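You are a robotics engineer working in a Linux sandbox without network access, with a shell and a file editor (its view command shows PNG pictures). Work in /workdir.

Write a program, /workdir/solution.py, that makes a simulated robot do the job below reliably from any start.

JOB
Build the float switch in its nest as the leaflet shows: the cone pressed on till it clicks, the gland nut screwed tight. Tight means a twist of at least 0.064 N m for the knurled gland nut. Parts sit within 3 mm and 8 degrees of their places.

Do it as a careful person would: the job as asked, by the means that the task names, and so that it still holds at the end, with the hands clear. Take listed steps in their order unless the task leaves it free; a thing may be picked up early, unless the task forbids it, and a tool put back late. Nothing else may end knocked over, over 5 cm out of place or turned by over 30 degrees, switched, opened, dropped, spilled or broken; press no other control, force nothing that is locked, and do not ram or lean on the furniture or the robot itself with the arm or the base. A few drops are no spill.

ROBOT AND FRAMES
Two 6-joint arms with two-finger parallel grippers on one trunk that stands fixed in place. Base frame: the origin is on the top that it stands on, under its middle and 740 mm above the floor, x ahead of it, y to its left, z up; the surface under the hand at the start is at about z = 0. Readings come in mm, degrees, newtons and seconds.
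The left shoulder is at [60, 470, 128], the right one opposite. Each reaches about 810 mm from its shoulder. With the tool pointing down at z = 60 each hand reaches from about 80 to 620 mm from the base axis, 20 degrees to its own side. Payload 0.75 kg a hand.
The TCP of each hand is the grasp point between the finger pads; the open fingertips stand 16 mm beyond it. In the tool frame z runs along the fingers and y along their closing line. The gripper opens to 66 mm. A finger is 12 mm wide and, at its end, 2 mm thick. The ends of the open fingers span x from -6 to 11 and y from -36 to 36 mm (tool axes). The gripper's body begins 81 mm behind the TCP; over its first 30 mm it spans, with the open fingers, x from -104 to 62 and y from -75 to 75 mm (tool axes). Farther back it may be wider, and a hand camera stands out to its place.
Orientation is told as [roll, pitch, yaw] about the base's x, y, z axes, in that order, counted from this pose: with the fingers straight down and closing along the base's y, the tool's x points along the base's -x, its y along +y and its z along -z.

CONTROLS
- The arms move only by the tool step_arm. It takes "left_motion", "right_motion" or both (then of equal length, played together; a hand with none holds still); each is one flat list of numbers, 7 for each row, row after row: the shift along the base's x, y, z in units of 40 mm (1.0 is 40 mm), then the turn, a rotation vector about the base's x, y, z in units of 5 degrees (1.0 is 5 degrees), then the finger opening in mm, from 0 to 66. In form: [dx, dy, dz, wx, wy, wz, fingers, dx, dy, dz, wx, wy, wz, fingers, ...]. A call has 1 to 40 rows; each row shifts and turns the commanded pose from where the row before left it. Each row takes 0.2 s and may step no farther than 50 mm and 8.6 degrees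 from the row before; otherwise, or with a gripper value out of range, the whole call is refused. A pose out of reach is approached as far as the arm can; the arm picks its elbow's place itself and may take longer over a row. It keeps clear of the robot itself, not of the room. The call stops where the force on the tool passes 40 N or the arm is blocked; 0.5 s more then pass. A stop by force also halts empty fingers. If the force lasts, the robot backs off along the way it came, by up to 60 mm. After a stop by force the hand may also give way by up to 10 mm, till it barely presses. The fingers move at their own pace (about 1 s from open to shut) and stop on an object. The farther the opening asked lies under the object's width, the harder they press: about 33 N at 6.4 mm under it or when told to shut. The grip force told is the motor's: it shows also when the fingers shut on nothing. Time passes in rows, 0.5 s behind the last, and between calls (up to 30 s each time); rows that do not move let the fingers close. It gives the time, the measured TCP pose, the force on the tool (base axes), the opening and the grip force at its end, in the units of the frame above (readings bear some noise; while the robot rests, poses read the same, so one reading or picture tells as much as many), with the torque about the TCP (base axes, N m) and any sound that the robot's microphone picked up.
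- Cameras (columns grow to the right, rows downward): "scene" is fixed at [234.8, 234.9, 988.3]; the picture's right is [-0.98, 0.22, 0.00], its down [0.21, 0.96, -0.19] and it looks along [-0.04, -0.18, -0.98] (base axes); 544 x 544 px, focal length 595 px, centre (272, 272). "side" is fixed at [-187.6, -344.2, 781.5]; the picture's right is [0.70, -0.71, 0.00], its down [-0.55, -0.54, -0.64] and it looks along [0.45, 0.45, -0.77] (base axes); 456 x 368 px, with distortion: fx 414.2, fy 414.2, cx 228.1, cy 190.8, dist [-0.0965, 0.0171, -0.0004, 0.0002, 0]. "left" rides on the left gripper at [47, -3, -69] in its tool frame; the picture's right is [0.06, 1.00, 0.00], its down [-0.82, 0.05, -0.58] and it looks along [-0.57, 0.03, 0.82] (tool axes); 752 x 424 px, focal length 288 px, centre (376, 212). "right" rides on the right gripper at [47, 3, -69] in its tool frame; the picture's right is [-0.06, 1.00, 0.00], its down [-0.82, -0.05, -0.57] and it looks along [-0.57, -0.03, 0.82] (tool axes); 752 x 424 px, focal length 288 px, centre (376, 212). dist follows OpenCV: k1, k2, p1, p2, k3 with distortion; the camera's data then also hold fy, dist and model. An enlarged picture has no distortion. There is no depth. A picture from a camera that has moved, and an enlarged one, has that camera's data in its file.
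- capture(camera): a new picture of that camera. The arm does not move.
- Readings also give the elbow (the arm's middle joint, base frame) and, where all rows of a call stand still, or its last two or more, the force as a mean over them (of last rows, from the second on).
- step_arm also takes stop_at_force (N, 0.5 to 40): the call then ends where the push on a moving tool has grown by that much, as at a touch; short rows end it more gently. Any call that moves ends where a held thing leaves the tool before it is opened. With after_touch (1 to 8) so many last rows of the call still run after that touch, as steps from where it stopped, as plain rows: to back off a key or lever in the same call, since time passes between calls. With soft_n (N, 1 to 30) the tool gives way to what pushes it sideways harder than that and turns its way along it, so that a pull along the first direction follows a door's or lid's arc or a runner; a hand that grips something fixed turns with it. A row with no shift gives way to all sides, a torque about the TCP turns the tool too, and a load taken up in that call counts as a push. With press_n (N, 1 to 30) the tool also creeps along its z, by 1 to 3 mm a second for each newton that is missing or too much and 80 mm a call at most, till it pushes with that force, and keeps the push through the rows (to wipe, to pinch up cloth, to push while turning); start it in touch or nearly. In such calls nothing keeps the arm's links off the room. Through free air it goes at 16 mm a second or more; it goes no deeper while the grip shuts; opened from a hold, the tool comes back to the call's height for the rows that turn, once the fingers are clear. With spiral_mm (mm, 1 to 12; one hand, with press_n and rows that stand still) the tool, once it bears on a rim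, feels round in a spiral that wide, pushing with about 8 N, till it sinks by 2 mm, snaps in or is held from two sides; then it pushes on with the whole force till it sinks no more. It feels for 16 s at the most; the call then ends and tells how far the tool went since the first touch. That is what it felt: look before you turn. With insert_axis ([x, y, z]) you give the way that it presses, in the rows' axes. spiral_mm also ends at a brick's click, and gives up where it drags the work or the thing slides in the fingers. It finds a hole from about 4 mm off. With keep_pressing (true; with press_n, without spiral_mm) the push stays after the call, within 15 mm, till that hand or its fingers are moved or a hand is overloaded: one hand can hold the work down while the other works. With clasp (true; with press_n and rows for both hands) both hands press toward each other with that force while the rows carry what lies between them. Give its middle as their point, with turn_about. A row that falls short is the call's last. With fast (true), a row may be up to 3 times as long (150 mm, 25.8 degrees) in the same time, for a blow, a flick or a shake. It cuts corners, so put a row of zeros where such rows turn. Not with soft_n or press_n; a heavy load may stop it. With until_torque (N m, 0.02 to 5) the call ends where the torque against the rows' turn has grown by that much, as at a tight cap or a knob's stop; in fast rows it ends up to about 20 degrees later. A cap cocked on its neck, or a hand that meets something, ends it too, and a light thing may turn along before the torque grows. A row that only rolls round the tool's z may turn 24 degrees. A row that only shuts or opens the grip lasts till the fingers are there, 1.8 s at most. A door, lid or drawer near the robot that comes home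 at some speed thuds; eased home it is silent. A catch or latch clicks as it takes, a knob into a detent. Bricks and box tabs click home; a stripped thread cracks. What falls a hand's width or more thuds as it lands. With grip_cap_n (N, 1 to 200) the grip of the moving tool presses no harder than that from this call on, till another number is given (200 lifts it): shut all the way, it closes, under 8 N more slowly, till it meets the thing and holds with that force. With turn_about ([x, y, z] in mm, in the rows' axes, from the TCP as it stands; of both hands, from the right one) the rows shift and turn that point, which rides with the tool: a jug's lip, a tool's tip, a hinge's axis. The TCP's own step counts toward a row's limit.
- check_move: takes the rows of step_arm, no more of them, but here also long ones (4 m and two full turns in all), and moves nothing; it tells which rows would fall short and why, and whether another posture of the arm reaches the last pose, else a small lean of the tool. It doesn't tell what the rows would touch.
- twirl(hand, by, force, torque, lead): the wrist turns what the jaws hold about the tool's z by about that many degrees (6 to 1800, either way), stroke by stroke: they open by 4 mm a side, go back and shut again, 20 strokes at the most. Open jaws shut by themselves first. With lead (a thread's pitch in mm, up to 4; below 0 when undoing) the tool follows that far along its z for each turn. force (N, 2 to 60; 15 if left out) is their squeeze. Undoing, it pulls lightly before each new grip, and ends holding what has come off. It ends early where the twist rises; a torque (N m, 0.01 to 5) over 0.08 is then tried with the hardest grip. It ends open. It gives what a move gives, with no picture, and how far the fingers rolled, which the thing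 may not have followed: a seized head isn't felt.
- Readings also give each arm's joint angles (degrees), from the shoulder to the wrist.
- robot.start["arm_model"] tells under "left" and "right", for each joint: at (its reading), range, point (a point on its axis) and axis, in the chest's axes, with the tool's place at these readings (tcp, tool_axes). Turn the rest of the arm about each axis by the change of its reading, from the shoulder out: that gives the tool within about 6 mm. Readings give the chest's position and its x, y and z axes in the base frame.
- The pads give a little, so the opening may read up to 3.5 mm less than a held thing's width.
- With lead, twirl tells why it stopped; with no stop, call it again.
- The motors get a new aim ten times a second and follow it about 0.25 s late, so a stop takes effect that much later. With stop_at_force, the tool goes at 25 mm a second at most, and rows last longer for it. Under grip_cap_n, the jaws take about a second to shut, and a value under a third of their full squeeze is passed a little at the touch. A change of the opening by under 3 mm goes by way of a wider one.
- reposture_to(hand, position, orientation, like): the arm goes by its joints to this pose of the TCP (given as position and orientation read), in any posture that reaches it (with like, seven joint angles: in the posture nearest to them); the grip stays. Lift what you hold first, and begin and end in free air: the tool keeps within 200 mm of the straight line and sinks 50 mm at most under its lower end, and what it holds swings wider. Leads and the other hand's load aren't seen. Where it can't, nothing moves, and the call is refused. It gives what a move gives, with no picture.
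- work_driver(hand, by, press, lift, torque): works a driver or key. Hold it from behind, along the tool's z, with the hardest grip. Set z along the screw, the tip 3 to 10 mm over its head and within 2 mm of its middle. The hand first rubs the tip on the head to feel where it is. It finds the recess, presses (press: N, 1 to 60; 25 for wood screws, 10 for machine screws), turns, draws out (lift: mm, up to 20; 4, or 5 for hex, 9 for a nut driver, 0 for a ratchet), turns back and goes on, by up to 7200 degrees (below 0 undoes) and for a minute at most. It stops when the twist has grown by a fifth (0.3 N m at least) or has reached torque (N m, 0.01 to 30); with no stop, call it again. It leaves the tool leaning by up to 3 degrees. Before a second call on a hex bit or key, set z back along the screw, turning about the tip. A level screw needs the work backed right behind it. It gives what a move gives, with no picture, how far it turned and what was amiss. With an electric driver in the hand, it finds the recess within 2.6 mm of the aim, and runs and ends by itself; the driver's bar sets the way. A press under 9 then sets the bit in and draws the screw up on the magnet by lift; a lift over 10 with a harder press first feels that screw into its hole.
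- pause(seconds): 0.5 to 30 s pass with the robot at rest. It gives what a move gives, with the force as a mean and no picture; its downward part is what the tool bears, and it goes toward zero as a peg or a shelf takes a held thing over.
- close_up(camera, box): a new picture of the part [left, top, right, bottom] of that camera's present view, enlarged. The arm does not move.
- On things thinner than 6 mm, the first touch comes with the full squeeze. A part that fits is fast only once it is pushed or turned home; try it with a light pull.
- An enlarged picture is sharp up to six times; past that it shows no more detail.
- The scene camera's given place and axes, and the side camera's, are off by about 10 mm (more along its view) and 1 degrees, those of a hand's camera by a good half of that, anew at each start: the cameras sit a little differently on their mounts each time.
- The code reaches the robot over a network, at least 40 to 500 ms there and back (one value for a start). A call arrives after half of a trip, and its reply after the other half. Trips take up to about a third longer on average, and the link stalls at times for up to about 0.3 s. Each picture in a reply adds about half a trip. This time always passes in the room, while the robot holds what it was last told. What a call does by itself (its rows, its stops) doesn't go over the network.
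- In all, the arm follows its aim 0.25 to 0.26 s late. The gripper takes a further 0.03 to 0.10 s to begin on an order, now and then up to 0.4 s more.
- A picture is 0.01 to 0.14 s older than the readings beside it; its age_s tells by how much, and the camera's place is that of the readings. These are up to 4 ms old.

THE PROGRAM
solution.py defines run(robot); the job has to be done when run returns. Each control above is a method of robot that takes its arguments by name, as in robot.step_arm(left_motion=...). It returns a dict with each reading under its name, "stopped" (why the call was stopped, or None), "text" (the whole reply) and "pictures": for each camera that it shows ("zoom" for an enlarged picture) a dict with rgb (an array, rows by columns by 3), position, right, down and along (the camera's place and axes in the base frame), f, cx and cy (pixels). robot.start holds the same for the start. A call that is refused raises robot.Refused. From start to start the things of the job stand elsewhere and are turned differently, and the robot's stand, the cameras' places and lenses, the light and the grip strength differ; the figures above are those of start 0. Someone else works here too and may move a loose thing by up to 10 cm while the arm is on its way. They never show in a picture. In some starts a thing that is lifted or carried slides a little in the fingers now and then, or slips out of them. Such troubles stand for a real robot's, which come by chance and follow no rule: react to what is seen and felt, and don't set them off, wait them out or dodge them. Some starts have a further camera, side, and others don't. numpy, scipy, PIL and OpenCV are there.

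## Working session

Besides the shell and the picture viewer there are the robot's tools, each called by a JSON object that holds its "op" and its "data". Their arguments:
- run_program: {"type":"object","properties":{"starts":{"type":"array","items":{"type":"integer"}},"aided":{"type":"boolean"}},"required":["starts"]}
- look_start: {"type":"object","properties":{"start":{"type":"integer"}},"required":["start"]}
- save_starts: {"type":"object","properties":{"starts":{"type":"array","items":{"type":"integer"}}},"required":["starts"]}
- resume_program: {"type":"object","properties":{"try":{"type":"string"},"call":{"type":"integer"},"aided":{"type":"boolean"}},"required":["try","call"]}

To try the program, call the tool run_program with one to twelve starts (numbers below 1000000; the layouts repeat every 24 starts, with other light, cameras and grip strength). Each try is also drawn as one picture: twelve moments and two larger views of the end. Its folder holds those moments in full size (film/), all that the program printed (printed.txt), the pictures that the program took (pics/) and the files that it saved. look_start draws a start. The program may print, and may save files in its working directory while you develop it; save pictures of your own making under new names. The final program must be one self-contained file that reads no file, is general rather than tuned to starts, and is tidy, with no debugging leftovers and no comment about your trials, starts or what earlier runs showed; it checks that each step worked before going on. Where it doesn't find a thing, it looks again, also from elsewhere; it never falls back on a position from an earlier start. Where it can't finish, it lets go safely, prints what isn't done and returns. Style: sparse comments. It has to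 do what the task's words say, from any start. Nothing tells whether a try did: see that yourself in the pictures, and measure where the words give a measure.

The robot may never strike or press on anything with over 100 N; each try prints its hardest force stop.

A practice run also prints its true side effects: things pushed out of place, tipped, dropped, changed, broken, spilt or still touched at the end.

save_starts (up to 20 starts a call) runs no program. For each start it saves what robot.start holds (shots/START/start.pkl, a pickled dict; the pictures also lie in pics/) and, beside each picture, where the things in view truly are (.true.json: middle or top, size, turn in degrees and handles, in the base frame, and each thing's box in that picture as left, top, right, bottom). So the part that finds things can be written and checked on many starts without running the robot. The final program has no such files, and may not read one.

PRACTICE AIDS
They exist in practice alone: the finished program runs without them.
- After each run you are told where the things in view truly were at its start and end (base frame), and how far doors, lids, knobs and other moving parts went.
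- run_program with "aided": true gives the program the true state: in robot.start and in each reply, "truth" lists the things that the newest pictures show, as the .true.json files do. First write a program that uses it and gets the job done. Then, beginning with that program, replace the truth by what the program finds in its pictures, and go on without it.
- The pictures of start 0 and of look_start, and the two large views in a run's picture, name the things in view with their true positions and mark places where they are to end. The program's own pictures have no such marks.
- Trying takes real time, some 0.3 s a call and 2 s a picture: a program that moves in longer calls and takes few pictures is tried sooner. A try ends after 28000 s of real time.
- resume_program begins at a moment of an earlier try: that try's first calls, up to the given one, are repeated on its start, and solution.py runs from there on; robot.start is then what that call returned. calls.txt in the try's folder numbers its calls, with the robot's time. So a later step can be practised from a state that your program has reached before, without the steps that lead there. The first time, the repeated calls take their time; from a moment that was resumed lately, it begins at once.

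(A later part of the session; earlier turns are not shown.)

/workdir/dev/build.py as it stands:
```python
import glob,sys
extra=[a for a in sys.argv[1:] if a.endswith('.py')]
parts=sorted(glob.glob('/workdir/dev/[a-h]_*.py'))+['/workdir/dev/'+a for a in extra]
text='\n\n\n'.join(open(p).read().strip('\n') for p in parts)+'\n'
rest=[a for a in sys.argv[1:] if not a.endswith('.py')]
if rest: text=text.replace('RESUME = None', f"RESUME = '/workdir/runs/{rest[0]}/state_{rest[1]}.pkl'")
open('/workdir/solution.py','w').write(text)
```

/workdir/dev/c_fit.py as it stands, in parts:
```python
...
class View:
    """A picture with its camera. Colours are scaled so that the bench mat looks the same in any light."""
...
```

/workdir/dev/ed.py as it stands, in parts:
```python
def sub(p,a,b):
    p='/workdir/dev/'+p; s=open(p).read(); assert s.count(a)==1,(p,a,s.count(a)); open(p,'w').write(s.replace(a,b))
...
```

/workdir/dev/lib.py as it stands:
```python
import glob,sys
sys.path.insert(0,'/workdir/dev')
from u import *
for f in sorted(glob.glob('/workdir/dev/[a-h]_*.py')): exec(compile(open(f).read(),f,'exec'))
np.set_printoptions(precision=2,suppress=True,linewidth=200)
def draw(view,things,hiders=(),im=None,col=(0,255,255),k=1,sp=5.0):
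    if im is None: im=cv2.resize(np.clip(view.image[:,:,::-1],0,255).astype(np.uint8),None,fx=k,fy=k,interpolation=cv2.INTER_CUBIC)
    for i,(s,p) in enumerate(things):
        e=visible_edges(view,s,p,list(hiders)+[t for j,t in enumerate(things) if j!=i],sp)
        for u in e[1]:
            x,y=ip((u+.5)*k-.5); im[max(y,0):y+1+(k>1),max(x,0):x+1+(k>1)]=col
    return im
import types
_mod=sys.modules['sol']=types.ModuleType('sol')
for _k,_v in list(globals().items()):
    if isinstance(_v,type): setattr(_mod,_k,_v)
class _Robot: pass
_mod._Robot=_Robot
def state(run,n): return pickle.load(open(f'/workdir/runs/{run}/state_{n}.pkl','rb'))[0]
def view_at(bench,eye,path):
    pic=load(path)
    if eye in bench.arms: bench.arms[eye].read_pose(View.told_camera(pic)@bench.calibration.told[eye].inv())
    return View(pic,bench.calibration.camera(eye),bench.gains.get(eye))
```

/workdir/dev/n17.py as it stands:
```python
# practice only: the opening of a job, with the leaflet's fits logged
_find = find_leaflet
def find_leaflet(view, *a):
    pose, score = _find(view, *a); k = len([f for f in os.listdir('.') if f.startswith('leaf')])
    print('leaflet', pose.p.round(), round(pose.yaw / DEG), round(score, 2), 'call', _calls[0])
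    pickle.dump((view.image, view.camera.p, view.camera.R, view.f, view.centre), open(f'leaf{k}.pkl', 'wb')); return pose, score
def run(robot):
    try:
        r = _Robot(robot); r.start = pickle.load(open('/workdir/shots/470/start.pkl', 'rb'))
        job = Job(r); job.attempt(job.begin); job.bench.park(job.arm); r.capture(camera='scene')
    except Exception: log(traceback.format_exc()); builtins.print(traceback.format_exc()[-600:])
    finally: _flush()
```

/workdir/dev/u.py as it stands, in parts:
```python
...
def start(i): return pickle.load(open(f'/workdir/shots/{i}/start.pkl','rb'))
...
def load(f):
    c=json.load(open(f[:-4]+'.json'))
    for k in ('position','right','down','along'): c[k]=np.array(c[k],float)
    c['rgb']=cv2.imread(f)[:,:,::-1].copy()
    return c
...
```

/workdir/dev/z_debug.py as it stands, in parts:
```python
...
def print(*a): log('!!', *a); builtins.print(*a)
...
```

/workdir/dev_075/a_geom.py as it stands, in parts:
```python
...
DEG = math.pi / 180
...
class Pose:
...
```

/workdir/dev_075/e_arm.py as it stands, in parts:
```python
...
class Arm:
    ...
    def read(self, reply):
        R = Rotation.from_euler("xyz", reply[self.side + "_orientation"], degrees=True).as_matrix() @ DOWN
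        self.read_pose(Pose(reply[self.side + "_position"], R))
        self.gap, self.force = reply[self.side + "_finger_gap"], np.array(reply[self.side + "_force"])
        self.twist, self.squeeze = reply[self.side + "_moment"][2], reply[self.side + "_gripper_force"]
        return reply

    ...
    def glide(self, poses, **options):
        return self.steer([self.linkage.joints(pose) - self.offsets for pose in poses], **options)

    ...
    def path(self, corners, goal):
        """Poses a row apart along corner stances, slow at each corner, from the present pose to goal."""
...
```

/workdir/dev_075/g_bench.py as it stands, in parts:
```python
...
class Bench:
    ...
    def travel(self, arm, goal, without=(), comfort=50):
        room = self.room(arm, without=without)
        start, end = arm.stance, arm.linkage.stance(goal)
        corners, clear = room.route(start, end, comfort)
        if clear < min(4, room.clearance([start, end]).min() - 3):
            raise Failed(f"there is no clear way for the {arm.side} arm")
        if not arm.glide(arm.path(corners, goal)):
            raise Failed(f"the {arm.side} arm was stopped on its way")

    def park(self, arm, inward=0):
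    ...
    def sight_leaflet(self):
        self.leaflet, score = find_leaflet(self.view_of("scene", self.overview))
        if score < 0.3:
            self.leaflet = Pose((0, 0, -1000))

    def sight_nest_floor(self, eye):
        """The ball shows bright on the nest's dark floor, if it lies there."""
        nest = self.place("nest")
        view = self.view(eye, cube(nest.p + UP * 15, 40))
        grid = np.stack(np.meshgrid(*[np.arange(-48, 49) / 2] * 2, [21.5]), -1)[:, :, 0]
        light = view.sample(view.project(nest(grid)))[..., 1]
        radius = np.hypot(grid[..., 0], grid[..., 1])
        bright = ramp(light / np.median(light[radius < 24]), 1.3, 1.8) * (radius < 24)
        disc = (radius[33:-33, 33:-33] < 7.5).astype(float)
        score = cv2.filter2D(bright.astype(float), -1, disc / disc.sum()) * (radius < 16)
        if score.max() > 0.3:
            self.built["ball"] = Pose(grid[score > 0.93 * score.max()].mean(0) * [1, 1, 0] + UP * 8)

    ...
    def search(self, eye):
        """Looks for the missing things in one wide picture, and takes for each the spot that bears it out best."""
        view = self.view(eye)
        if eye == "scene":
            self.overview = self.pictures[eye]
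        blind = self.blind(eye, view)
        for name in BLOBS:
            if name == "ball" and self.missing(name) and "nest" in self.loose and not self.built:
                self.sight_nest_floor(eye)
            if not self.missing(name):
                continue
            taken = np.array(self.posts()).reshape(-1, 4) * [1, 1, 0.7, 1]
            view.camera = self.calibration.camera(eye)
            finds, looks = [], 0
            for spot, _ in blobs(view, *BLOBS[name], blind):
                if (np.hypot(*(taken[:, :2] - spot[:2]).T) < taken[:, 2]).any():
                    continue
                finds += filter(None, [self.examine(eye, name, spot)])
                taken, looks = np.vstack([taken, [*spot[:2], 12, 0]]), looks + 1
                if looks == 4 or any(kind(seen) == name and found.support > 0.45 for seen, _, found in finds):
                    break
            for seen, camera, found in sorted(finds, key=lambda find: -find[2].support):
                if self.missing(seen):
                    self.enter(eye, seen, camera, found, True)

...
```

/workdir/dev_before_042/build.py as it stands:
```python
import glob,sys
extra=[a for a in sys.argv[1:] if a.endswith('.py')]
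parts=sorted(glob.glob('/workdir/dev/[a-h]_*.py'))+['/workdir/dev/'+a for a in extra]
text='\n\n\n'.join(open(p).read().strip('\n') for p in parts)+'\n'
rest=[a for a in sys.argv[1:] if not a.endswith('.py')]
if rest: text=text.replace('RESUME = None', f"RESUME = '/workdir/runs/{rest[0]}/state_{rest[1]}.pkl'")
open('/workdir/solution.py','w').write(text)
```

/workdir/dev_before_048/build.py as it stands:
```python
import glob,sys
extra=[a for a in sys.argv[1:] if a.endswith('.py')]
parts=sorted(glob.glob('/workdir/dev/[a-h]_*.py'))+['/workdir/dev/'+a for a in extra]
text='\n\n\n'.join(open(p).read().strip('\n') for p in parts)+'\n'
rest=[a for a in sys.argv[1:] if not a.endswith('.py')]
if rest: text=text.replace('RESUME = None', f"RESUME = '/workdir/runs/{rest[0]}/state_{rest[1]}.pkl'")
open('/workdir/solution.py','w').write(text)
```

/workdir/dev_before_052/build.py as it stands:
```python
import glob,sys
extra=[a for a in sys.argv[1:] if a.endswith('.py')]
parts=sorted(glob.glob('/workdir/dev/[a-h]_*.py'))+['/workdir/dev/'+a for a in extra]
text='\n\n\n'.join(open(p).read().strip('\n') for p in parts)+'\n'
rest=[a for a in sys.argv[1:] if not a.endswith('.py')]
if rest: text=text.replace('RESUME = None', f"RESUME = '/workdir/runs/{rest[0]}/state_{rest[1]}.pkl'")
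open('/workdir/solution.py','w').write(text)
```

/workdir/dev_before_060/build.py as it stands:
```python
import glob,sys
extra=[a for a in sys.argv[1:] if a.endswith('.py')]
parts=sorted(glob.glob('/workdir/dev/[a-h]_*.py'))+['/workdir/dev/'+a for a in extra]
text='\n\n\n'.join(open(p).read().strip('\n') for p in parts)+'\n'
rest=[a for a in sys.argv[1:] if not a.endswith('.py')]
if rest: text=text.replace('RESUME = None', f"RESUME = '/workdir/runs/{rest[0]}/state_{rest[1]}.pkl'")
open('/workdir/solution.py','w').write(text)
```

```bash
cd /workdir/dev; python3 - <<'E'
exec(open('/workdir/dev/ed.py').read())
sub('g_bench.py','''        if not arm.glide(arm.path(corners, goal)):
            raise''','''        if not arm.glide(arm.path(corners, goal)):
            self.look_over()
            raise''')
sub('g_bench.py','''    def sight_nest_floor(self, eye):''','''    def look_over(self):
        """A new picture of the whole bench, in which the leaflet is found anew."""
        view = self.view("scene")
        self.overview = self.pictures["scene"]
        self.sight_leaflet()
        return view

    def sight_nest_floor(self, eye):''')
sub('g_bench.py','''        view = self.view(eye)
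        if eye == "scene":
            self.overview = self.pictures[eye]
        blind =''','''        view = self.look_over() if eye == "scene" else self.view(eye)
        blind =''')
E
cat > t36.py <<'E'
from lib import *
for k in range(5):
    image,p,R,f,c=pickle.load(open(f'/workdir/runs/078_start470/leaf{k}.pkl','rb'))
    v=View(start(470)['pictures']['scene']); v.image,v.camera,v.f,v.centre=image,Pose(p,R),f,c
    pose,score=find_leaflet(v); print(k,pose.p.round(),round(pose.yaw/DEG),round(score,2))
E
python3 t36.py; cat ../runs/078_start470/printed.txt; cd ..; python3 dev/build.py z_debug.py n17.py
```

```text
0 [418.  -8.   0.] -136 1.05
1 [412. -16.   0.] -136 1.06
2 [412. -16.   0.] -136 1.06
3 [384.  74.   0.] -143 1.17
4 [384.  78.   0.] -142 1.16
leaflet [-364.  380.    0.] 44 0.52 call 1
leaflet [-380.  372.    0.] 45 0.51 call 26
Mishap: the right arm was stopped on its way. Trying again.
leaflet [-368.  386.    0.] 44 0.52 call 30
leaflet [384.  74.   0.] -143 0.77 call 41
leaflet [384.  78.   0.] -142 0.76 call 52
```

{"op": "resume_program", "data": {"try": "075_start470", "call": 1}}

```text
start 470: the program ran to its end; ended at 83 s after 40 calls; force stops 0; side effects: none; picture: runs/084_start470/film.png
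truly, at the start (base frame, mm): float cup middle [285.0, 260.0, 25.0], turned 25.0 degrees; ball guide middle [179.0, 295.0, 25.0], turned -131.0 degrees; steel ball middle [232.0, 315.0, 10.0], turned -70.0 degrees; microswitch carrier middle [432.0, 295.0, 13.0], turned 115.0 degrees; float gasket middle [231.0, 66.0, 4.0], turned -146.0 degrees; float cone middle [129.0, -77.0, 30.0], turned 17.0 degrees; knurled gland nut middle [50.0, 114.0, 11.0], turned -27.0 degrees; ball rest middle [332.0, 403.0, 6.0], turned -135.0 degrees
truly, at the end (base frame, mm): float cup middle [285.0, 260.0, 25.0], turned 25.0 degrees; ball guide middle [179.0, 295.0, 25.0], turned -131.0 degrees; steel ball middle [232.0, 315.0, 10.0], turned -70.0 degrees; microswitch carrier middle [432.0, 295.0, 13.0], turned 115.0 degrees; float gasket middle [231.0, 66.0, 4.0], turned -146.0 degrees; float cone middle [129.0, -77.0, 30.0], turned 17.0 degrees; knurled gland nut middle [50.0, 114.0, 11.0], turned -27.0 degrees; ball rest middle [332.0, 403.0, 6.0], turned -135.0 degrees
leaflet [418.  -8.   0.] -136 1.05 call 1
leaflet [412. -14.   0.] -136 1.04 call 4
leaflet [412. -18.   0.] -136 1.06 call 26
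leaflet [412. -16.   0.] -136 1.06 call 37
```

```bash
cd /workdir; python3 dev/build.py; awk 'length>120' solution.py; grep -n "pickle\|open(\|imwrite\|truth\|RESUME" solution.py; python3 -m pyflakes solution.py 2>/dev/null | head; python3 -c "import ast;ast.parse(open('solution.py').read())"; cp solution.py plain_085.py; rm -rf dev_085; cp -r dev dev_085; md5sum solution.py; diff plain_075.py solution.py
```

```text
d6773a36827900c4b537039623140ced  solution.py
535,536c535,538
<     """Searches, coarse to fine, for the face with paper inside its edges and mat outside."""
<     evidence = (likeness("white", view.image) - likeness("mat", view.image)).astype(np.float32)
---
>     """Searches, coarse to fine, for the face with paper inside its edges, mat outside and its orange figures."""
>     paper = (likeness("white", view.image) - likeness("mat", view.image)).astype(np.float32)
>     from_orange = ndimage.distance_transform_edt(likeness("orange", view.image) < 0.5) / view.scale(UP * 100)
>     figures = np.vstack([leaflet_face(*figure) for figure in FIGURES])
538,539c540,541
<     best = np.zeros(3)
<     for reach, step, span, notch, band in ((700, 28, 180, 8, 26), (32, 8, 8, 2, 12), (8, 2, 2, 0.5, 6)):
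---
> 
>     def options(around, reach, step, span, notch, band):
546,553c548,561
<         spots = np.stack(np.meshgrid(shifts, shifts, [0]), -1).reshape(-1, 3) + [*best[:2], 0]
<         options = []
<         for yaw in best[2] + np.arange(-span, span + notch, notch) * DEG:
<             uv = view.project(spots[:, None] + upright((0, 0, 0), yaw)(points))
<             scores = (view.sample(uv, evidence) * view.within(uv)) @ signs / len(signs)
<             options.append((scores.max(), *spots[scores.argmax(), :2], yaw))
<         score, *best = max(options)
<     return upright((*best[:2], 0), best[2]), score
---
>         spots = np.stack(np.meshgrid(shifts, shifts, [0]), -1).reshape(-1, 3) + [*around[:2], 0]
>         printed = ramp(from_orange, 1.5 * band, 0.3 * band).astype(np.float32)
>         for yaw in around[2] + np.arange(-span, span + notch, notch) * DEG:
>             scores = 0
>             for image, marks, weights in ((paper, points, signs / len(signs)), (printed, figures, np.full(4, 0.1))):
>                 uv = view.project(spots[:, None] + upright((0, 0, 0), yaw)(marks))
>                 scores += (view.sample(uv, image) * view.within(uv)) @ weights
>             yield scores.max(), *spots[scores.argmax(), :2], yaw
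> 
>     found = sorted(options((0, 0, 0), 700, 28, 180, 8, 26))[-12:]
>     for stage in ((32, 8, 8, 2, 12), (8, 2, 2, 0.5, 6)):
>         found = [max(options(option[1:], *stage)) for option in found]
>     score, x, y, yaw = max(found)
>     return upright((x, y, 0), yaw), score
671a680
> FIGURES = (-50, 234), (51, 147), (-101, 56), (101, 47)  # where the face shows orange
1092a1102
>             self.look_over()
1243a1254,1260
>     def look_over(self):
>         """A new picture of the whole bench, in which the leaflet is found anew."""
>         view = self.view("scene")
>         self.overview = self.pictures["scene"]
>         self.sight_leaflet()
>         return view
> 
1271,1273c1288
<         view = self.view(eye)
<         if eye == "scene":
<             self.overview = self.pictures[eye]
---
>         view = self.look_over() if eye == "scene" else self.view(eye)
```

{"op": "run_program", "data": {"starts": [482,483,484,485,486,487,488,489,490,491,492,493]}}

```text
start 482: the program ran to its end; ended at 607 s after 271 calls; force stops 0; side effects: none; picture: runs/085_start482/film.png
truly, at the start (base frame, mm): float cup middle [253.0, 269.0, 25.0], turned 128.0 degrees; ball guide middle [229.0, 423.0, 25.0], turned -123.0 degrees; steel ball middle [212.0, 292.0, 10.0], turned -10.0 degrees; microswitch carrier middle [273.0, 378.0, 13.0], turned -13.0 degrees; float gasket middle [130.0, 229.0, 4.0], turned 150.0 degrees; float cone middle [6.0, 195.0, 30.0], turned -67.0 degrees; knurled gland nut middle [103.0, 4.0, 11.0], turned -49.0 degrees; ball rest middle [332.0, 332.0, 6.0], turned -135.0 degrees; leaflet middle [362.0, -52.0, 133.0], turned -149.0 degrees
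truly, at the end (base frame, mm): float cup middle [197.0, 127.0, 33.0], turned 124.0 degrees; ball guide middle [229.0, 423.0, 25.0], turned -123.0 degrees; steel ball middle [212.0, 292.0, 10.0], turned -10.0 degrees; microswitch carrier middle [273.0, 378.0, 13.0], turned -13.0 degrees; float gasket middle [130.0, 229.0, 4.0], turned 150.0 degrees; float cone middle [6.0, 195.0, 30.0], turned -67.0 degrees; knurled gland nut middle [103.0, 4.0, 11.0], turned -49.0 degrees; ball rest middle [332.0, 332.0, 6.0], turned -135.0 degrees; leaflet middle [362.0, -52.0, 133.0], turned -149.0 degrees
Mishap: the left arm was stopped on its way. Trying again.
The float cup has slipped out of the fingers.
Mishap: the fingers don't close on the float cup. Trying again.
Mishap: the float cup isn't to be seen. Trying again.
Mishap: the float cup isn't to be seen. Trying again.
Mishap: the float cup isn't to be seen. Trying again.
Mishap: the float cup isn't to be seen. Trying again.
Mishap: the float cup isn't to be seen. Trying again.
Giving up: the float cup isn't to be seen. Not done: fitting the float cup, fitting the ball guide, fitting the steel ball, fitting the microswitch carrier, fitting the gasket, fitting the cone, fitting the gland nut, tightening the gland nut.

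start 483: the program ran to its end; ended at 609 s after 403 calls; force stops 0; side effects: none; picture: runs/085_start483/film.png
truly, at the start (base frame, mm): float cup middle [302.0, -41.0, 25.0], turned -41.0 degrees; ball guide middle [52.0, 68.0, 25.0], turned -141.0 degrees; steel ball middle [192.0, -138.0, 10.0], turned 13.0 degrees; microswitch carrier middle [77.0, -122.0, 13.0], turned 26.0 degrees; float gasket middle [218.0, 134.0, 4.0], turned 45.0 degrees; float cone middle [411.0, 210.0, 30.0], turned -15.0 degrees; knurled gland nut middle [134.0, -75.0, 11.0], turned 2.0 degrees; ball rest middle [21.0, -191.0, 6.0], turned 45.0 degrees
truly, at the end (base frame, mm): float cup middle [156.0, 14.0, 33.0], turned -41.0 degrees; ball guide middle [156.0, 14.0, 36.0], turned -171.0 degrees; steel ball middle [155.0, 14.0, 21.0], turned 3.0 degrees; microswitch carrier middle [155.0, 15.0, 66.0], turned -137.0 degrees; float gasket middle [156.0, 15.0, 46.0], turned 27.0 degrees; float cone middle [156.0, 14.0, 80.0], turned -75.0 degrees; knurled gland nut middle [156.0, 14.0, 111.0], turned -19.0 degrees

start 484: the program ran to its end; ended at 647 s after 386 calls; force stops 0; side effects: none; picture: runs/085_start484/film.png
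truly, at the start (base frame, mm): float cup middle [147.0, -329.0, 25.0], turned -4.0 degrees; ball guide middle [-40.0, 188.0, 25.0], turned 178.0 degrees; steel ball middle [89.0, 22.0, 18.0], turned 57.0 degrees; microswitch carrier middle [60.0, -242.0, 13.0], turned 101.0 degrees; float gasket middle [256.0, 31.0, 4.0], turned -117.0 degrees; float cone middle [226.0, -90.0, 30.0], turned 5.0 degrees; knurled gland nut middle [137.0, 278.0, 11.0], turned -170.0 degrees; ball rest middle [150.0, -220.0, 6.0], turned 90.0 degrees
truly, at the end (base frame, mm): float cup middle [100.0, 20.0, 33.0], turned -2.0 degrees; ball guide middle [100.0, 20.0, 36.0], turned 149.0 degrees; steel ball middle [99.0, 20.0, 21.0], turned -62.0 degrees; microswitch carrier middle [100.0, 20.0, 66.0], turned 88.0 degrees; float gasket middle [100.0, 20.0, 46.0], turned 170.0 degrees; float cone middle [100.0, 20.0, 80.0], turned 7.0 degrees; knurled gland nut middle [100.0, 20.0, 111.0], turned 151.0 degrees; ball rest middle [150.0, -220.0, 6.0], turned 90.0 degrees

start 485: the program ran to its end; ended at 679 s after 412 calls; force stops 0; side effects: none; picture: runs/085_start485/film.png
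truly, at the start (base frame, mm): float cup middle [201.0, -73.0, 25.0], turned -37.0 degrees; ball guide middle [-119.0, -83.0, 25.0], turned 15.0 degrees; steel ball middle [47.0, -72.0, 10.0], turned 108.0 degrees; microswitch carrier middle [-28.0, -125.0, 13.0], turned -73.0 degrees; float gasket middle [359.0, 223.0, 4.0], turned 76.0 degrees; float cone middle [333.0, 82.0, 30.0], turned 162.0 degrees; knurled gland nut middle [227.0, 241.0, 11.0], turned 103.0 degrees; ball rest middle [21.0, -191.0, 6.0], turned 45.0 degrees; leaflet middle [-68.0, 210.0, 133.0], turned 41.0 degrees
truly, at the end (base frame, mm): float cup middle [156.0, 14.0, 33.0], turned 149.0 degrees; ball guide middle [156.0, 14.0, 36.0], turned 173.0 degrees; steel ball middle [156.0, 13.0, 21.0], turned -90.0 degrees; microswitch carrier middle [156.0, 14.0, 66.0], turned -121.0 degrees; float gasket middle [157.0, 13.0, 46.0], turned -53.0 degrees; float cone middle [156.0, 14.0, 80.0], turned -12.0 degrees; knurled gland nut middle [156.0, 14.0, 111.0], turned -65.0 degrees

start 486: the program ran to its end; ended at 653 s after 368 calls; force stops 0; side effects: none; picture: runs/085_start486/film.png
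truly, at the start (base frame, mm): float cup middle [258.0, -129.0, 25.0], turned 62.0 degrees; ball guide middle [196.0, -186.0, 25.0], turned 8.0 degrees; steel ball middle [195.0, -28.0, 10.0], turned 12.0 degrees; microswitch carrier middle [6.0, -149.0, 13.0], turned 30.0 degrees; float gasket middle [84.0, 62.0, 4.0], turned 150.0 degrees; float cone middle [387.0, -60.0, 30.0], turned -106.0 degrees; knurled gland nut middle [151.0, 211.0, 11.0], turned 57.0 degrees
truly, at the end (base frame, mm): float cup middle [84.0, -57.0, 33.0], turned -11.0 degrees; ball guide middle [83.0, -57.0, 36.0], turned -93.0 degrees; steel ball middle [84.0, -57.0, 21.0], turned -102.0 degrees; microswitch carrier middle [83.0, -56.0, 66.0], turned -141.0 degrees; float gasket middle [84.0, -57.0, 46.0], turned 49.0 degrees; float cone middle [84.0, -57.0, 80.0], turned -139.0 degrees; knurled gland nut middle [84.0, -57.0, 111.0], turned 17.0 degrees

start 487: the program ran to its end; ended at 614 s after 404 calls; force stops 0; side effects: none; picture: runs/085_start487/film.png
truly, at the start (base frame, mm): float cup middle [308.0, -248.0, 25.0], turned -166.0 degrees; ball guide middle [137.0, 45.0, 25.0], turned -167.0 degrees; steel ball middle [215.0, -286.0, 10.0], turned -104.0 degrees; microswitch carrier middle [-16.0, -316.0, 13.0], turned 111.0 degrees; float gasket middle [251.0, -1.0, 4.0], turned -81.0 degrees; float cone middle [75.0, -166.0, 30.0], turned -118.0 degrees; knurled gland nut middle [71.0, 42.0, 11.0], turned 81.0 degrees; ball rest middle [150.0, -320.0, 6.0], turned 90.0 degrees
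truly, at the end (base frame, mm): float cup middle [100.0, -80.0, 33.0], turned -87.0 degrees; ball guide middle [100.0, -80.0, 36.0], turned 13.0 degrees; steel ball middle [100.0, -80.0, 21.0], turned 42.0 degrees; microswitch carrier middle [100.0, -80.0, 66.0], turned 96.0 degrees; float gasket middle [100.0, -80.0, 46.0], turned -14.0 degrees; float cone middle [100.0, -80.0, 80.0], turned 44.0 degrees; knurled gland nut middle [100.0, -80.0, 111.0], turned -126.0 degrees; ball rest middle [150.0, -320.0, 6.0], turned 90.0 degrees

start 488: the program ran to its end; ended at 717 s after 372 calls; force stops 0; side effects: none; picture: runs/085_start488/film.png
truly, at the start (base frame, mm): float cup middle [156.0, -287.0, 25.0], turned -9.0 degrees; ball guide middle [243.0, -235.0, 25.0], turned -70.0 degrees; steel ball middle [281.0, -134.0, 10.0], turned 22.0 degrees; microswitch carrier middle [198.0, -101.0, 13.0], turned -120.0 degrees; float gasket middle [58.0, -117.0, 4.0], turned 49.0 degrees; float cone middle [-112.0, 163.0, 30.0], turned 129.0 degrees; knurled gland nut middle [76.0, 149.0, 11.0], turned -173.0 degrees; ball rest middle [332.0, -191.0, 6.0], turned 135.0 degrees
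truly, at the end (base frame, mm): float cup middle [127.0, -56.0, 33.0], turned 0.0 degrees; ball guide middle [127.0, -56.0, 36.0], turned -52.0 degrees; steel ball middle [127.0, -56.0, 21.0], turned -19.0 degrees; microswitch carrier middle [127.0, -56.0, 66.0], turned -39.0 degrees; float gasket middle [127.0, -56.0, 46.0], turned 115.0 degrees; float cone middle [127.0, -56.0, 80.0], turned 156.0 degrees; knurled gland nut middle [127.0, -56.0, 111.0], turned 178.0 degrees; ball rest middle [332.0, -191.0, 6.0], turned 135.0 degrees

start 489: the program ran to its end; ended at 503 s after 331 calls; force stops 0; side effects: none; picture: runs/085_start489/film.png
truly, at the start (base frame, mm): float cup middle [425.0, 256.0, 25.0], turned -106.0 degrees; ball guide middle [321.0, 489.0, 25.0], turned 107.0 degrees; steel ball middle [327.0, 255.0, 10.0], turned -113.0 degrees; microswitch carrier middle [395.0, 376.0, 13.0], turned 23.0 degrees; float gasket middle [107.0, 163.0, 4.0], turned -144.0 degrees; float cone middle [265.0, 72.0, 30.0], turned 59.0 degrees; knurled gland nut middle [26.0, 132.0, 11.0], turned 52.0 degrees; ball rest middle [332.0, 403.0, 6.0], turned -135.0 degrees; leaflet middle [410.0, -10.0, 133.0], turned -138.0 degrees
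truly, at the end (base frame, mm): float cup middle [198.0, 198.0, 33.0], turned -155.0 degrees; ball guide middle [198.0, 198.0, 36.0], turned 17.0 degrees; steel ball middle [197.0, 198.0, 21.0], turned -153.0 degrees; microswitch carrier middle [198.0, 198.0, 66.0], turned 42.0 degrees; float gasket middle [198.0, 198.0, 46.0], turned -147.0 degrees; float cone middle [198.0, 198.0, 80.0], turned 35.0 degrees; knurled gland nut middle [198.0, 198.0, 111.0], turned 57.0 degrees; ball rest middle [332.0, 403.0, 6.0], turned -135.0 degrees

start 490: the program ran to its end; ended at 602 s after 387 calls; force stops 0; side effects: none; picture: runs/085_start490/film.png
truly, at the start (base frame, mm): float cup middle [12.0, -160.0, 25.0], turned -143.0 degrees; ball guide middle [193.0, -401.0, 25.0], turned -54.0 degrees; steel ball middle [84.0, -207.0, 10.0], turned 125.0 degrees; microswitch carrier middle [34.0, -289.0, 13.0], turned -126.0 degrees; float gasket middle [57.0, 117.0, 4.0], turned 155.0 degrees; float cone middle [153.0, 113.0, 30.0], turned -13.0 degrees; knurled gland nut middle [112.0, 11.0, 11.0], turned -38.0 degrees; ball rest middle [150.0, -320.0, 6.0], turned 90.0 degrees
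truly, at the end (base frame, mm): float cup middle [100.0, -80.0, 33.0], turned 160.0 degrees; ball guide middle [100.0, -80.0, 36.0], turned -20.0 degrees; steel ball middle [100.0, -79.0, 21.0], turned 38.0 degrees; microswitch carrier middle [100.0, -80.0, 66.0], turned 89.0 degrees; float gasket middle [100.0, -80.0, 46.0], turned 136.0 degrees; float cone middle [100.0, -80.0, 80.0], turned -22.0 degrees; knurled gland nut middle [100.0, -80.0, 111.0], turned -57.0 degrees; ball rest middle [150.0, -320.0, 6.0], turned 90.0 degrees

start 491: the program ran to its end; ended at 959 s after 567 calls; force stops 0; side effects: none; picture: runs/085_start491/film.png
truly, at the start (base frame, mm): float cup middle [348.0, 21.0, 25.0], turned 24.0 degrees; ball guide middle [169.0, -9.0, 25.0], turned -45.0 degrees; steel ball middle [88.0, -29.0, 10.0], turned -59.0 degrees; microswitch carrier middle [2.0, -116.0, 13.0], turned 162.0 degrees; float gasket middle [496.0, 106.0, 4.0], turned 88.0 degrees; float cone middle [355.0, 176.0, 30.0], turned 42.0 degrees; knurled gland nut middle [509.0, 265.0, 11.0], turned 173.0 degrees; leaflet middle [191.0, 276.0, 133.0], turned 39.0 degrees; ball rest middle [92.0, -120.0, 6.0], turned 45.0 degrees
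truly, at the end (base frame, mm): float cup middle [381.0, 459.0, 31.0], turned 146.0 degrees; ball guide middle [226.0, 87.0, 33.0], turned -180.0 degrees; steel ball middle [88.0, -29.0, 10.0], turned -59.0 degrees; microswitch carrier middle [2.0, -116.0, 13.0], turned 162.0 degrees; float gasket middle [496.0, 106.0, 4.0], turned 88.0 degrees; float cone middle [355.0, 176.0, 30.0], turned 42.0 degrees; knurled gland nut middle [509.0, 265.0, 11.0], turned 173.0 degrees; leaflet middle [191.0, 276.0, 133.0], turned 39.0 degrees
Mishap: the ball guide doesn't sit in its place. Trying again.
Mishap: no hand gets at the ball guide. Trying again.
Mishap: no hand gets at the ball guide. Trying again.
Mishap: the ball guide had fallen over. Trying again.
Mishap: the guide isn't where it was. Trying again.
Mishap: the ball guide doesn't sit in its place. Trying again.
Mishap: the ball guide doesn't sit in its place. Trying again.
Giving up: the ball guide doesn't sit in its place. Not done: fitting the ball guide, fitting the steel ball, fitting the microswitch carrier, fitting the gasket, fitting the cone, fitting the gland nut, tightening the gland nut.

start 492: the program ran to its end; ended at 588 s after 388 calls; force stops 0; side effects: none; picture: runs/085_start492/film.png
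truly, at the start (base frame, mm): float cup middle [53.0, -165.0, 25.0], turned -144.0 degrees; ball guide middle [63.0, 57.0, 25.0], turned -113.0 degrees; steel ball middle [160.0, -239.0, 10.0], turned 26.0 degrees; microswitch carrier middle [-21.0, -325.0, 13.0], turned -40.0 degrees; float gasket middle [173.0, 99.0, 4.0], turned 70.0 degrees; float cone middle [-10.0, 151.0, 30.0], turned 155.0 degrees; knurled gland nut middle [208.0, -110.0, 11.0], turned -25.0 degrees; ball rest middle [150.0, -320.0, 6.0], turned 90.0 degrees
truly, at the end (base frame, mm): float cup middle [100.0, -80.0, 33.0], turned 145.0 degrees; ball guide middle [99.0, -81.0, 36.0], turned -150.0 degrees; steel ball middle [100.0, -81.0, 21.0], turned -68.0 degrees; microswitch carrier middle [99.0, -81.0, 66.0], turned -96.0 degrees; float gasket middle [99.0, -81.0, 46.0], turned 71.0 degrees; float cone middle [100.0, -80.0, 80.0], turned 150.0 degrees; knurled gland nut middle [100.0, -80.0, 111.0], turned -29.0 degrees; ball rest middle [150.0, -320.0, 6.0], turned 90.0 degrees

start 493: the program ran to its end; ended at 593 s after 366 calls; force stops 0; side effects: none; picture: runs/085_start493/film.png
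truly, at the start (base frame, mm): float cup middle [228.0, 56.0, 25.0], turned -34.0 degrees; ball guide middle [94.0, 92.0, 25.0], turned 62.0 degrees; steel ball middle [70.0, -183.0, 10.0], turned 79.0 degrees; microswitch carrier middle [85.0, -120.0, 13.0], turned 50.0 degrees; float gasket middle [326.0, 75.0, 4.0], turned -122.0 degrees; float cone middle [266.0, 302.0, 30.0], turned -87.0 degrees; knurled gland nut middle [123.0, 143.0, 11.0], turned 178.0 degrees; ball rest middle [150.0, -220.0, 6.0], turned 90.0 degrees
truly, at the end (base frame, mm): float cup middle [100.0, 20.0, 33.0], turned -93.0 degrees; ball guide middle [99.0, 20.0, 36.0], turned 115.0 degrees; steel ball middle [99.0, 20.0, 21.0], turned 141.0 degrees; microswitch carrier middle [99.0, 20.0, 66.0], turned 88.0 degrees; float gasket middle [100.0, 21.0, 46.0], turned -159.0 degrees; float cone middle [100.0, 20.0, 80.0], turned -156.0 degrees; knurled gland nut middle [100.0, 20.0, 111.0], turned 149.0 degrees; ball rest middle [150.0, -220.0, 6.0], turned 90.0 degrees
```

View /workdir/runs/085_start482/film.png

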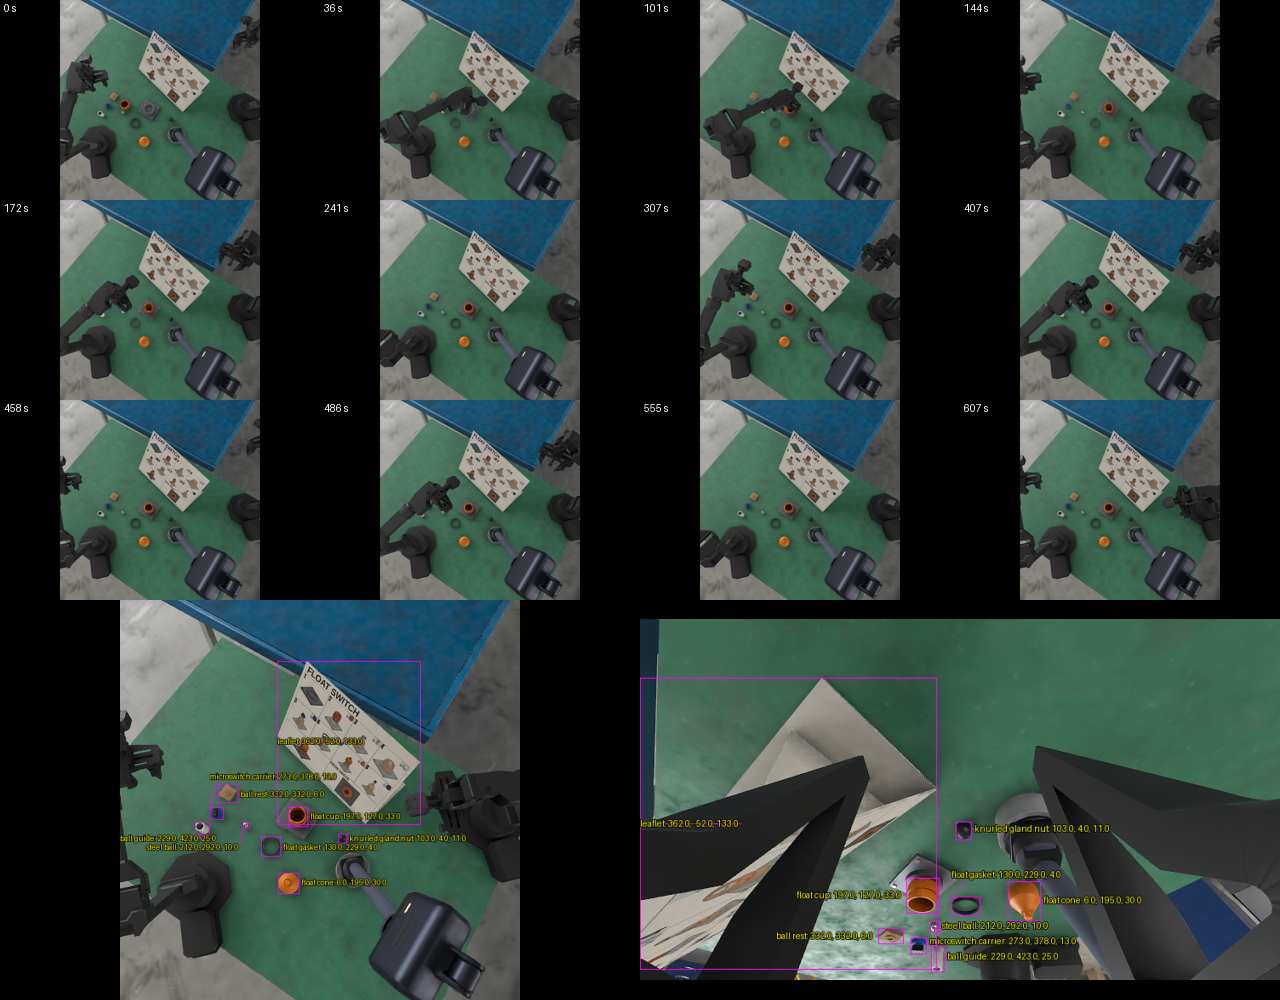

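View /workdir/runs/085_start491/film.png

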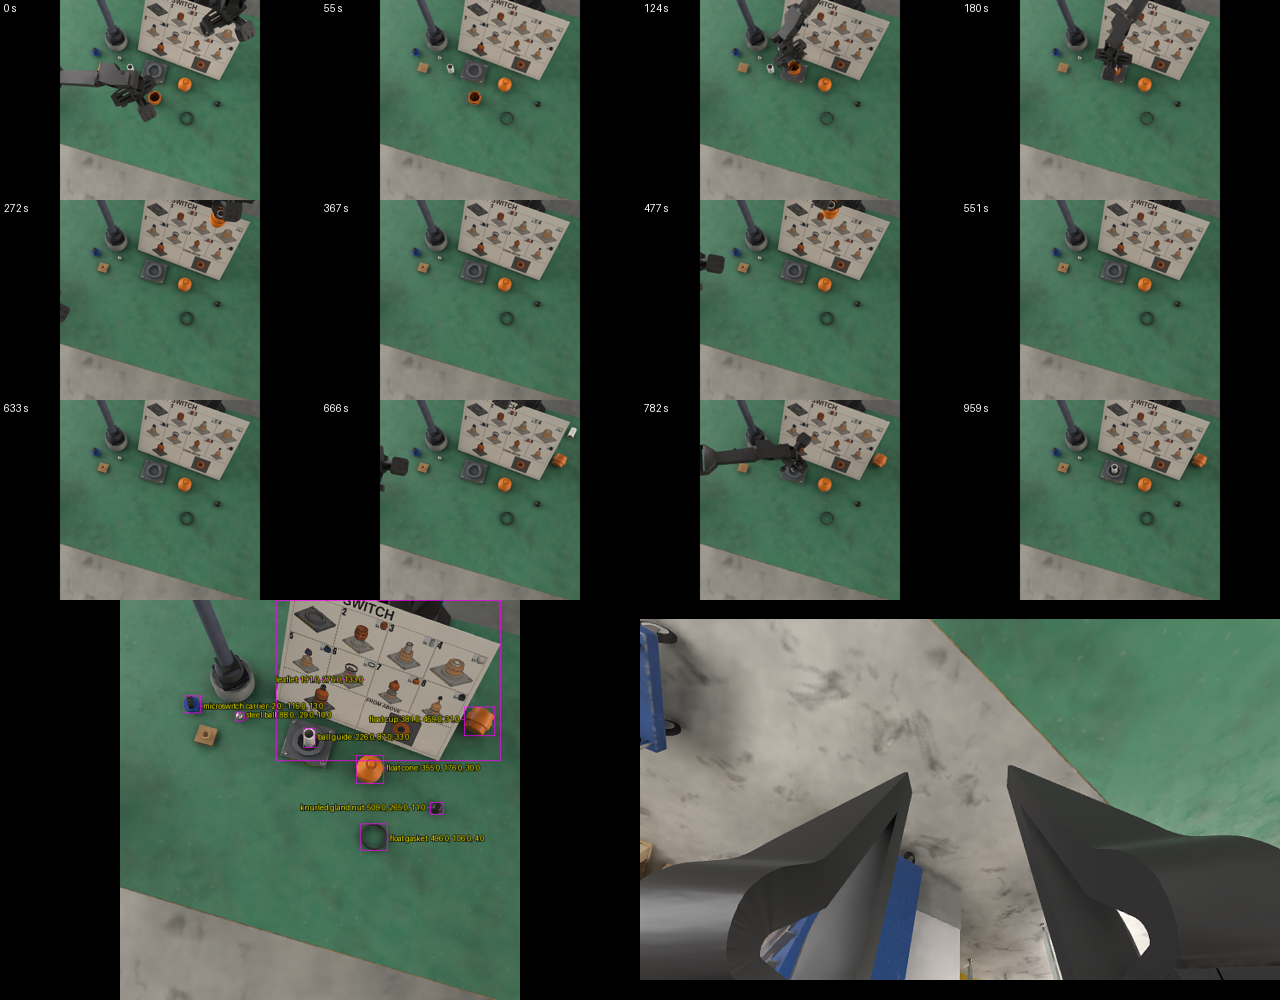

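```bash
cd /workdir; sed -n 1,130p runs/085_start482/calls.txt | cut -c1-220; ls runs/085_start482/pics | head -80
```

```text
1 0.2 s close_up
2 4.3 s step_arm
3 6.5 s step_arm
4 6.7 s capture
5 8.3 s close_up
6 9.4 s close_up
7 9.8 s close_up
8 10.2 s close_up
9 10.9 s close_up
10 11.2 s close_up
11 11.9 s close_up
12 12.2 s close_up
13 12.4 s close_up
14 12.7 s close_up
15 13.1 s close_up
16 14.8 s close_up
17 15.2 s close_up
18 19.6 s step_arm
19 19.7 s capture
20 21.2 s close_up
21 29.1 s step_arm
22 29.2 s capture
23 30.8 s close_up
24 35.7 s step_arm
25 35.8 s capture
26 37.3 s close_up
27 43.2 s step_arm
28 51.2 s step_arm
29 51.3 s capture
30 52.7 s capture
31 62.1 s step_arm
32 62.1 s capture
33 63.9 s close_up
34 71.2 s step_arm
35 71.3 s capture
36 72.8 s close_up
37 83.0 s step_arm
38 86.2 s step_arm
39 86.3 s close_up
40 88.0 s step_arm
41 89.0 s step_arm
42 89.1 s close_up
43 90.4 s step_arm
44 91.8 s step_arm
45 93.0 s step_arm
46 94.7 s step_arm
47 96.3 s step_arm
48 100.7 s step_arm
49 100.8 s capture
50 103.1 s step_arm
51 105.7 s step_arm
52 107.4 s step_arm
53 107.6 s close_up
54 112.4 s step_arm
55 112.5 s close_up
56 122.0 s step_arm
57 122.1 s close_up
58 127.7 s step_arm
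59 127.8 s close_up
60 129.4 s step_arm
61 129.5 s close_up
62 130.7 s step_arm
63 132.1 s step_arm
64 133.2 s step_arm
65 135.2 s step_arm
66 136.4 s step_arm
67 139.0 s step_arm
68 143.8 s step_arm
69 143.9 s capture
70 150.1 s step_arm
71 152.6 s step_arm
72 152.6 s capture
73 160.1 s step_arm
74 163.4 s step_arm
75 163.4 s capture
76 168.8 s step_arm
77 172.3 s step_arm
78 172.3 s capture
79 176.5 s step_arm
80 179.2 s step_arm
81 179.2 s capture
82 182.1 s step_arm
83 182.2 s capture
84 182.6 s close_up
85 185.7 s step_arm
86 185.8 s capture
87 188.6 s step_arm
88 188.7 s capture
89 191.2 s step_arm
90 191.3 s capture
91 195.2 s step_arm
92 197.6 s step_arm
93 197.7 s capture
94 202.8 s step_arm
95 202.9 s capture
96 208.4 s step_arm
97 208.5 s capture
98 212.9 s step_arm
99 213.0 s capture
100 213.4 s close_up
101 214.8 s step_arm
102 221.6 s step_arm
103 221.7 s capture
104 228.2 s step_arm
105 230.6 s step_arm
106 230.7 s capture
107 237.8 s step_arm
108 241.0 s step_arm
109 241.1 s capture
110 246.5 s step_arm
111 250.0 s step_arm
112 250.1 s capture
113 254.1 s step_arm
114 256.7 s step_arm
115 256.8 s capture
116 259.4 s step_arm
117 259.5 s capture
118 259.8 s close_up
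119 262.4 s step_arm
120 262.5 s capture
121 265.5 s step_arm
122 265.6 s capture
123 268.1 s step_arm
124 268.2 s capture
125 272.1 s step_arm
126 274.5 s step_arm
127 274.6 s capture
128 279.4 s step_arm
129 279.5 s capture
130 285.0 s step_arm
000_left.json
000_left.png
000_right.json
000_right.png
000_scene.json
000_scene.png
000_side.json
000_side.png
001_zoom.json
001_zoom.png
005_scene.json
005_scene.png
006_zoom.json
006_zoom.png
007_zoom.json
007_zoom.png
008_zoom.json
008_zoom.png
009_zoom.json
009_zoom.png
010_zoom.json
010_zoom.png
011_zoom.json
011_zoom.png
012_zoom.json
012_zoom.png
014_zoom.json
014_zoom.png
015_zoom.json
015_zoom.png
016_zoom.json
016_zoom.png
017_zoom.json
017_zoom.png
018_zoom.json
018_zoom.png
019_zoom.json
019_zoom.png
022_left.json
022_left.png
023_zoom.json
023_zoom.png
026_left.json
026_left.png
027_zoom.json
027_zoom.png
030_left.json
030_left.png
031_zoom.json
031_zoom.png
036_right.json
036_right.png
037_right.json
037_right.png
040_right.json
040_right.png
041_zoom.json
041_zoom.png
044_right.json
044_right.png
045_zoom.json
045_zoom.png
049_zoom.json
049_zoom.png
053_zoom.json
053_zoom.png
062_scene.json
062_scene.png
067_zoom.json
067_zoom.png
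069_zoom.json
069_zoom.png
072_zoom.json
072_zoom.png
074_zoom.json
074_zoom.png
077_zoom.json
077_zoom.png
087_scene.json
087_scene.png
```

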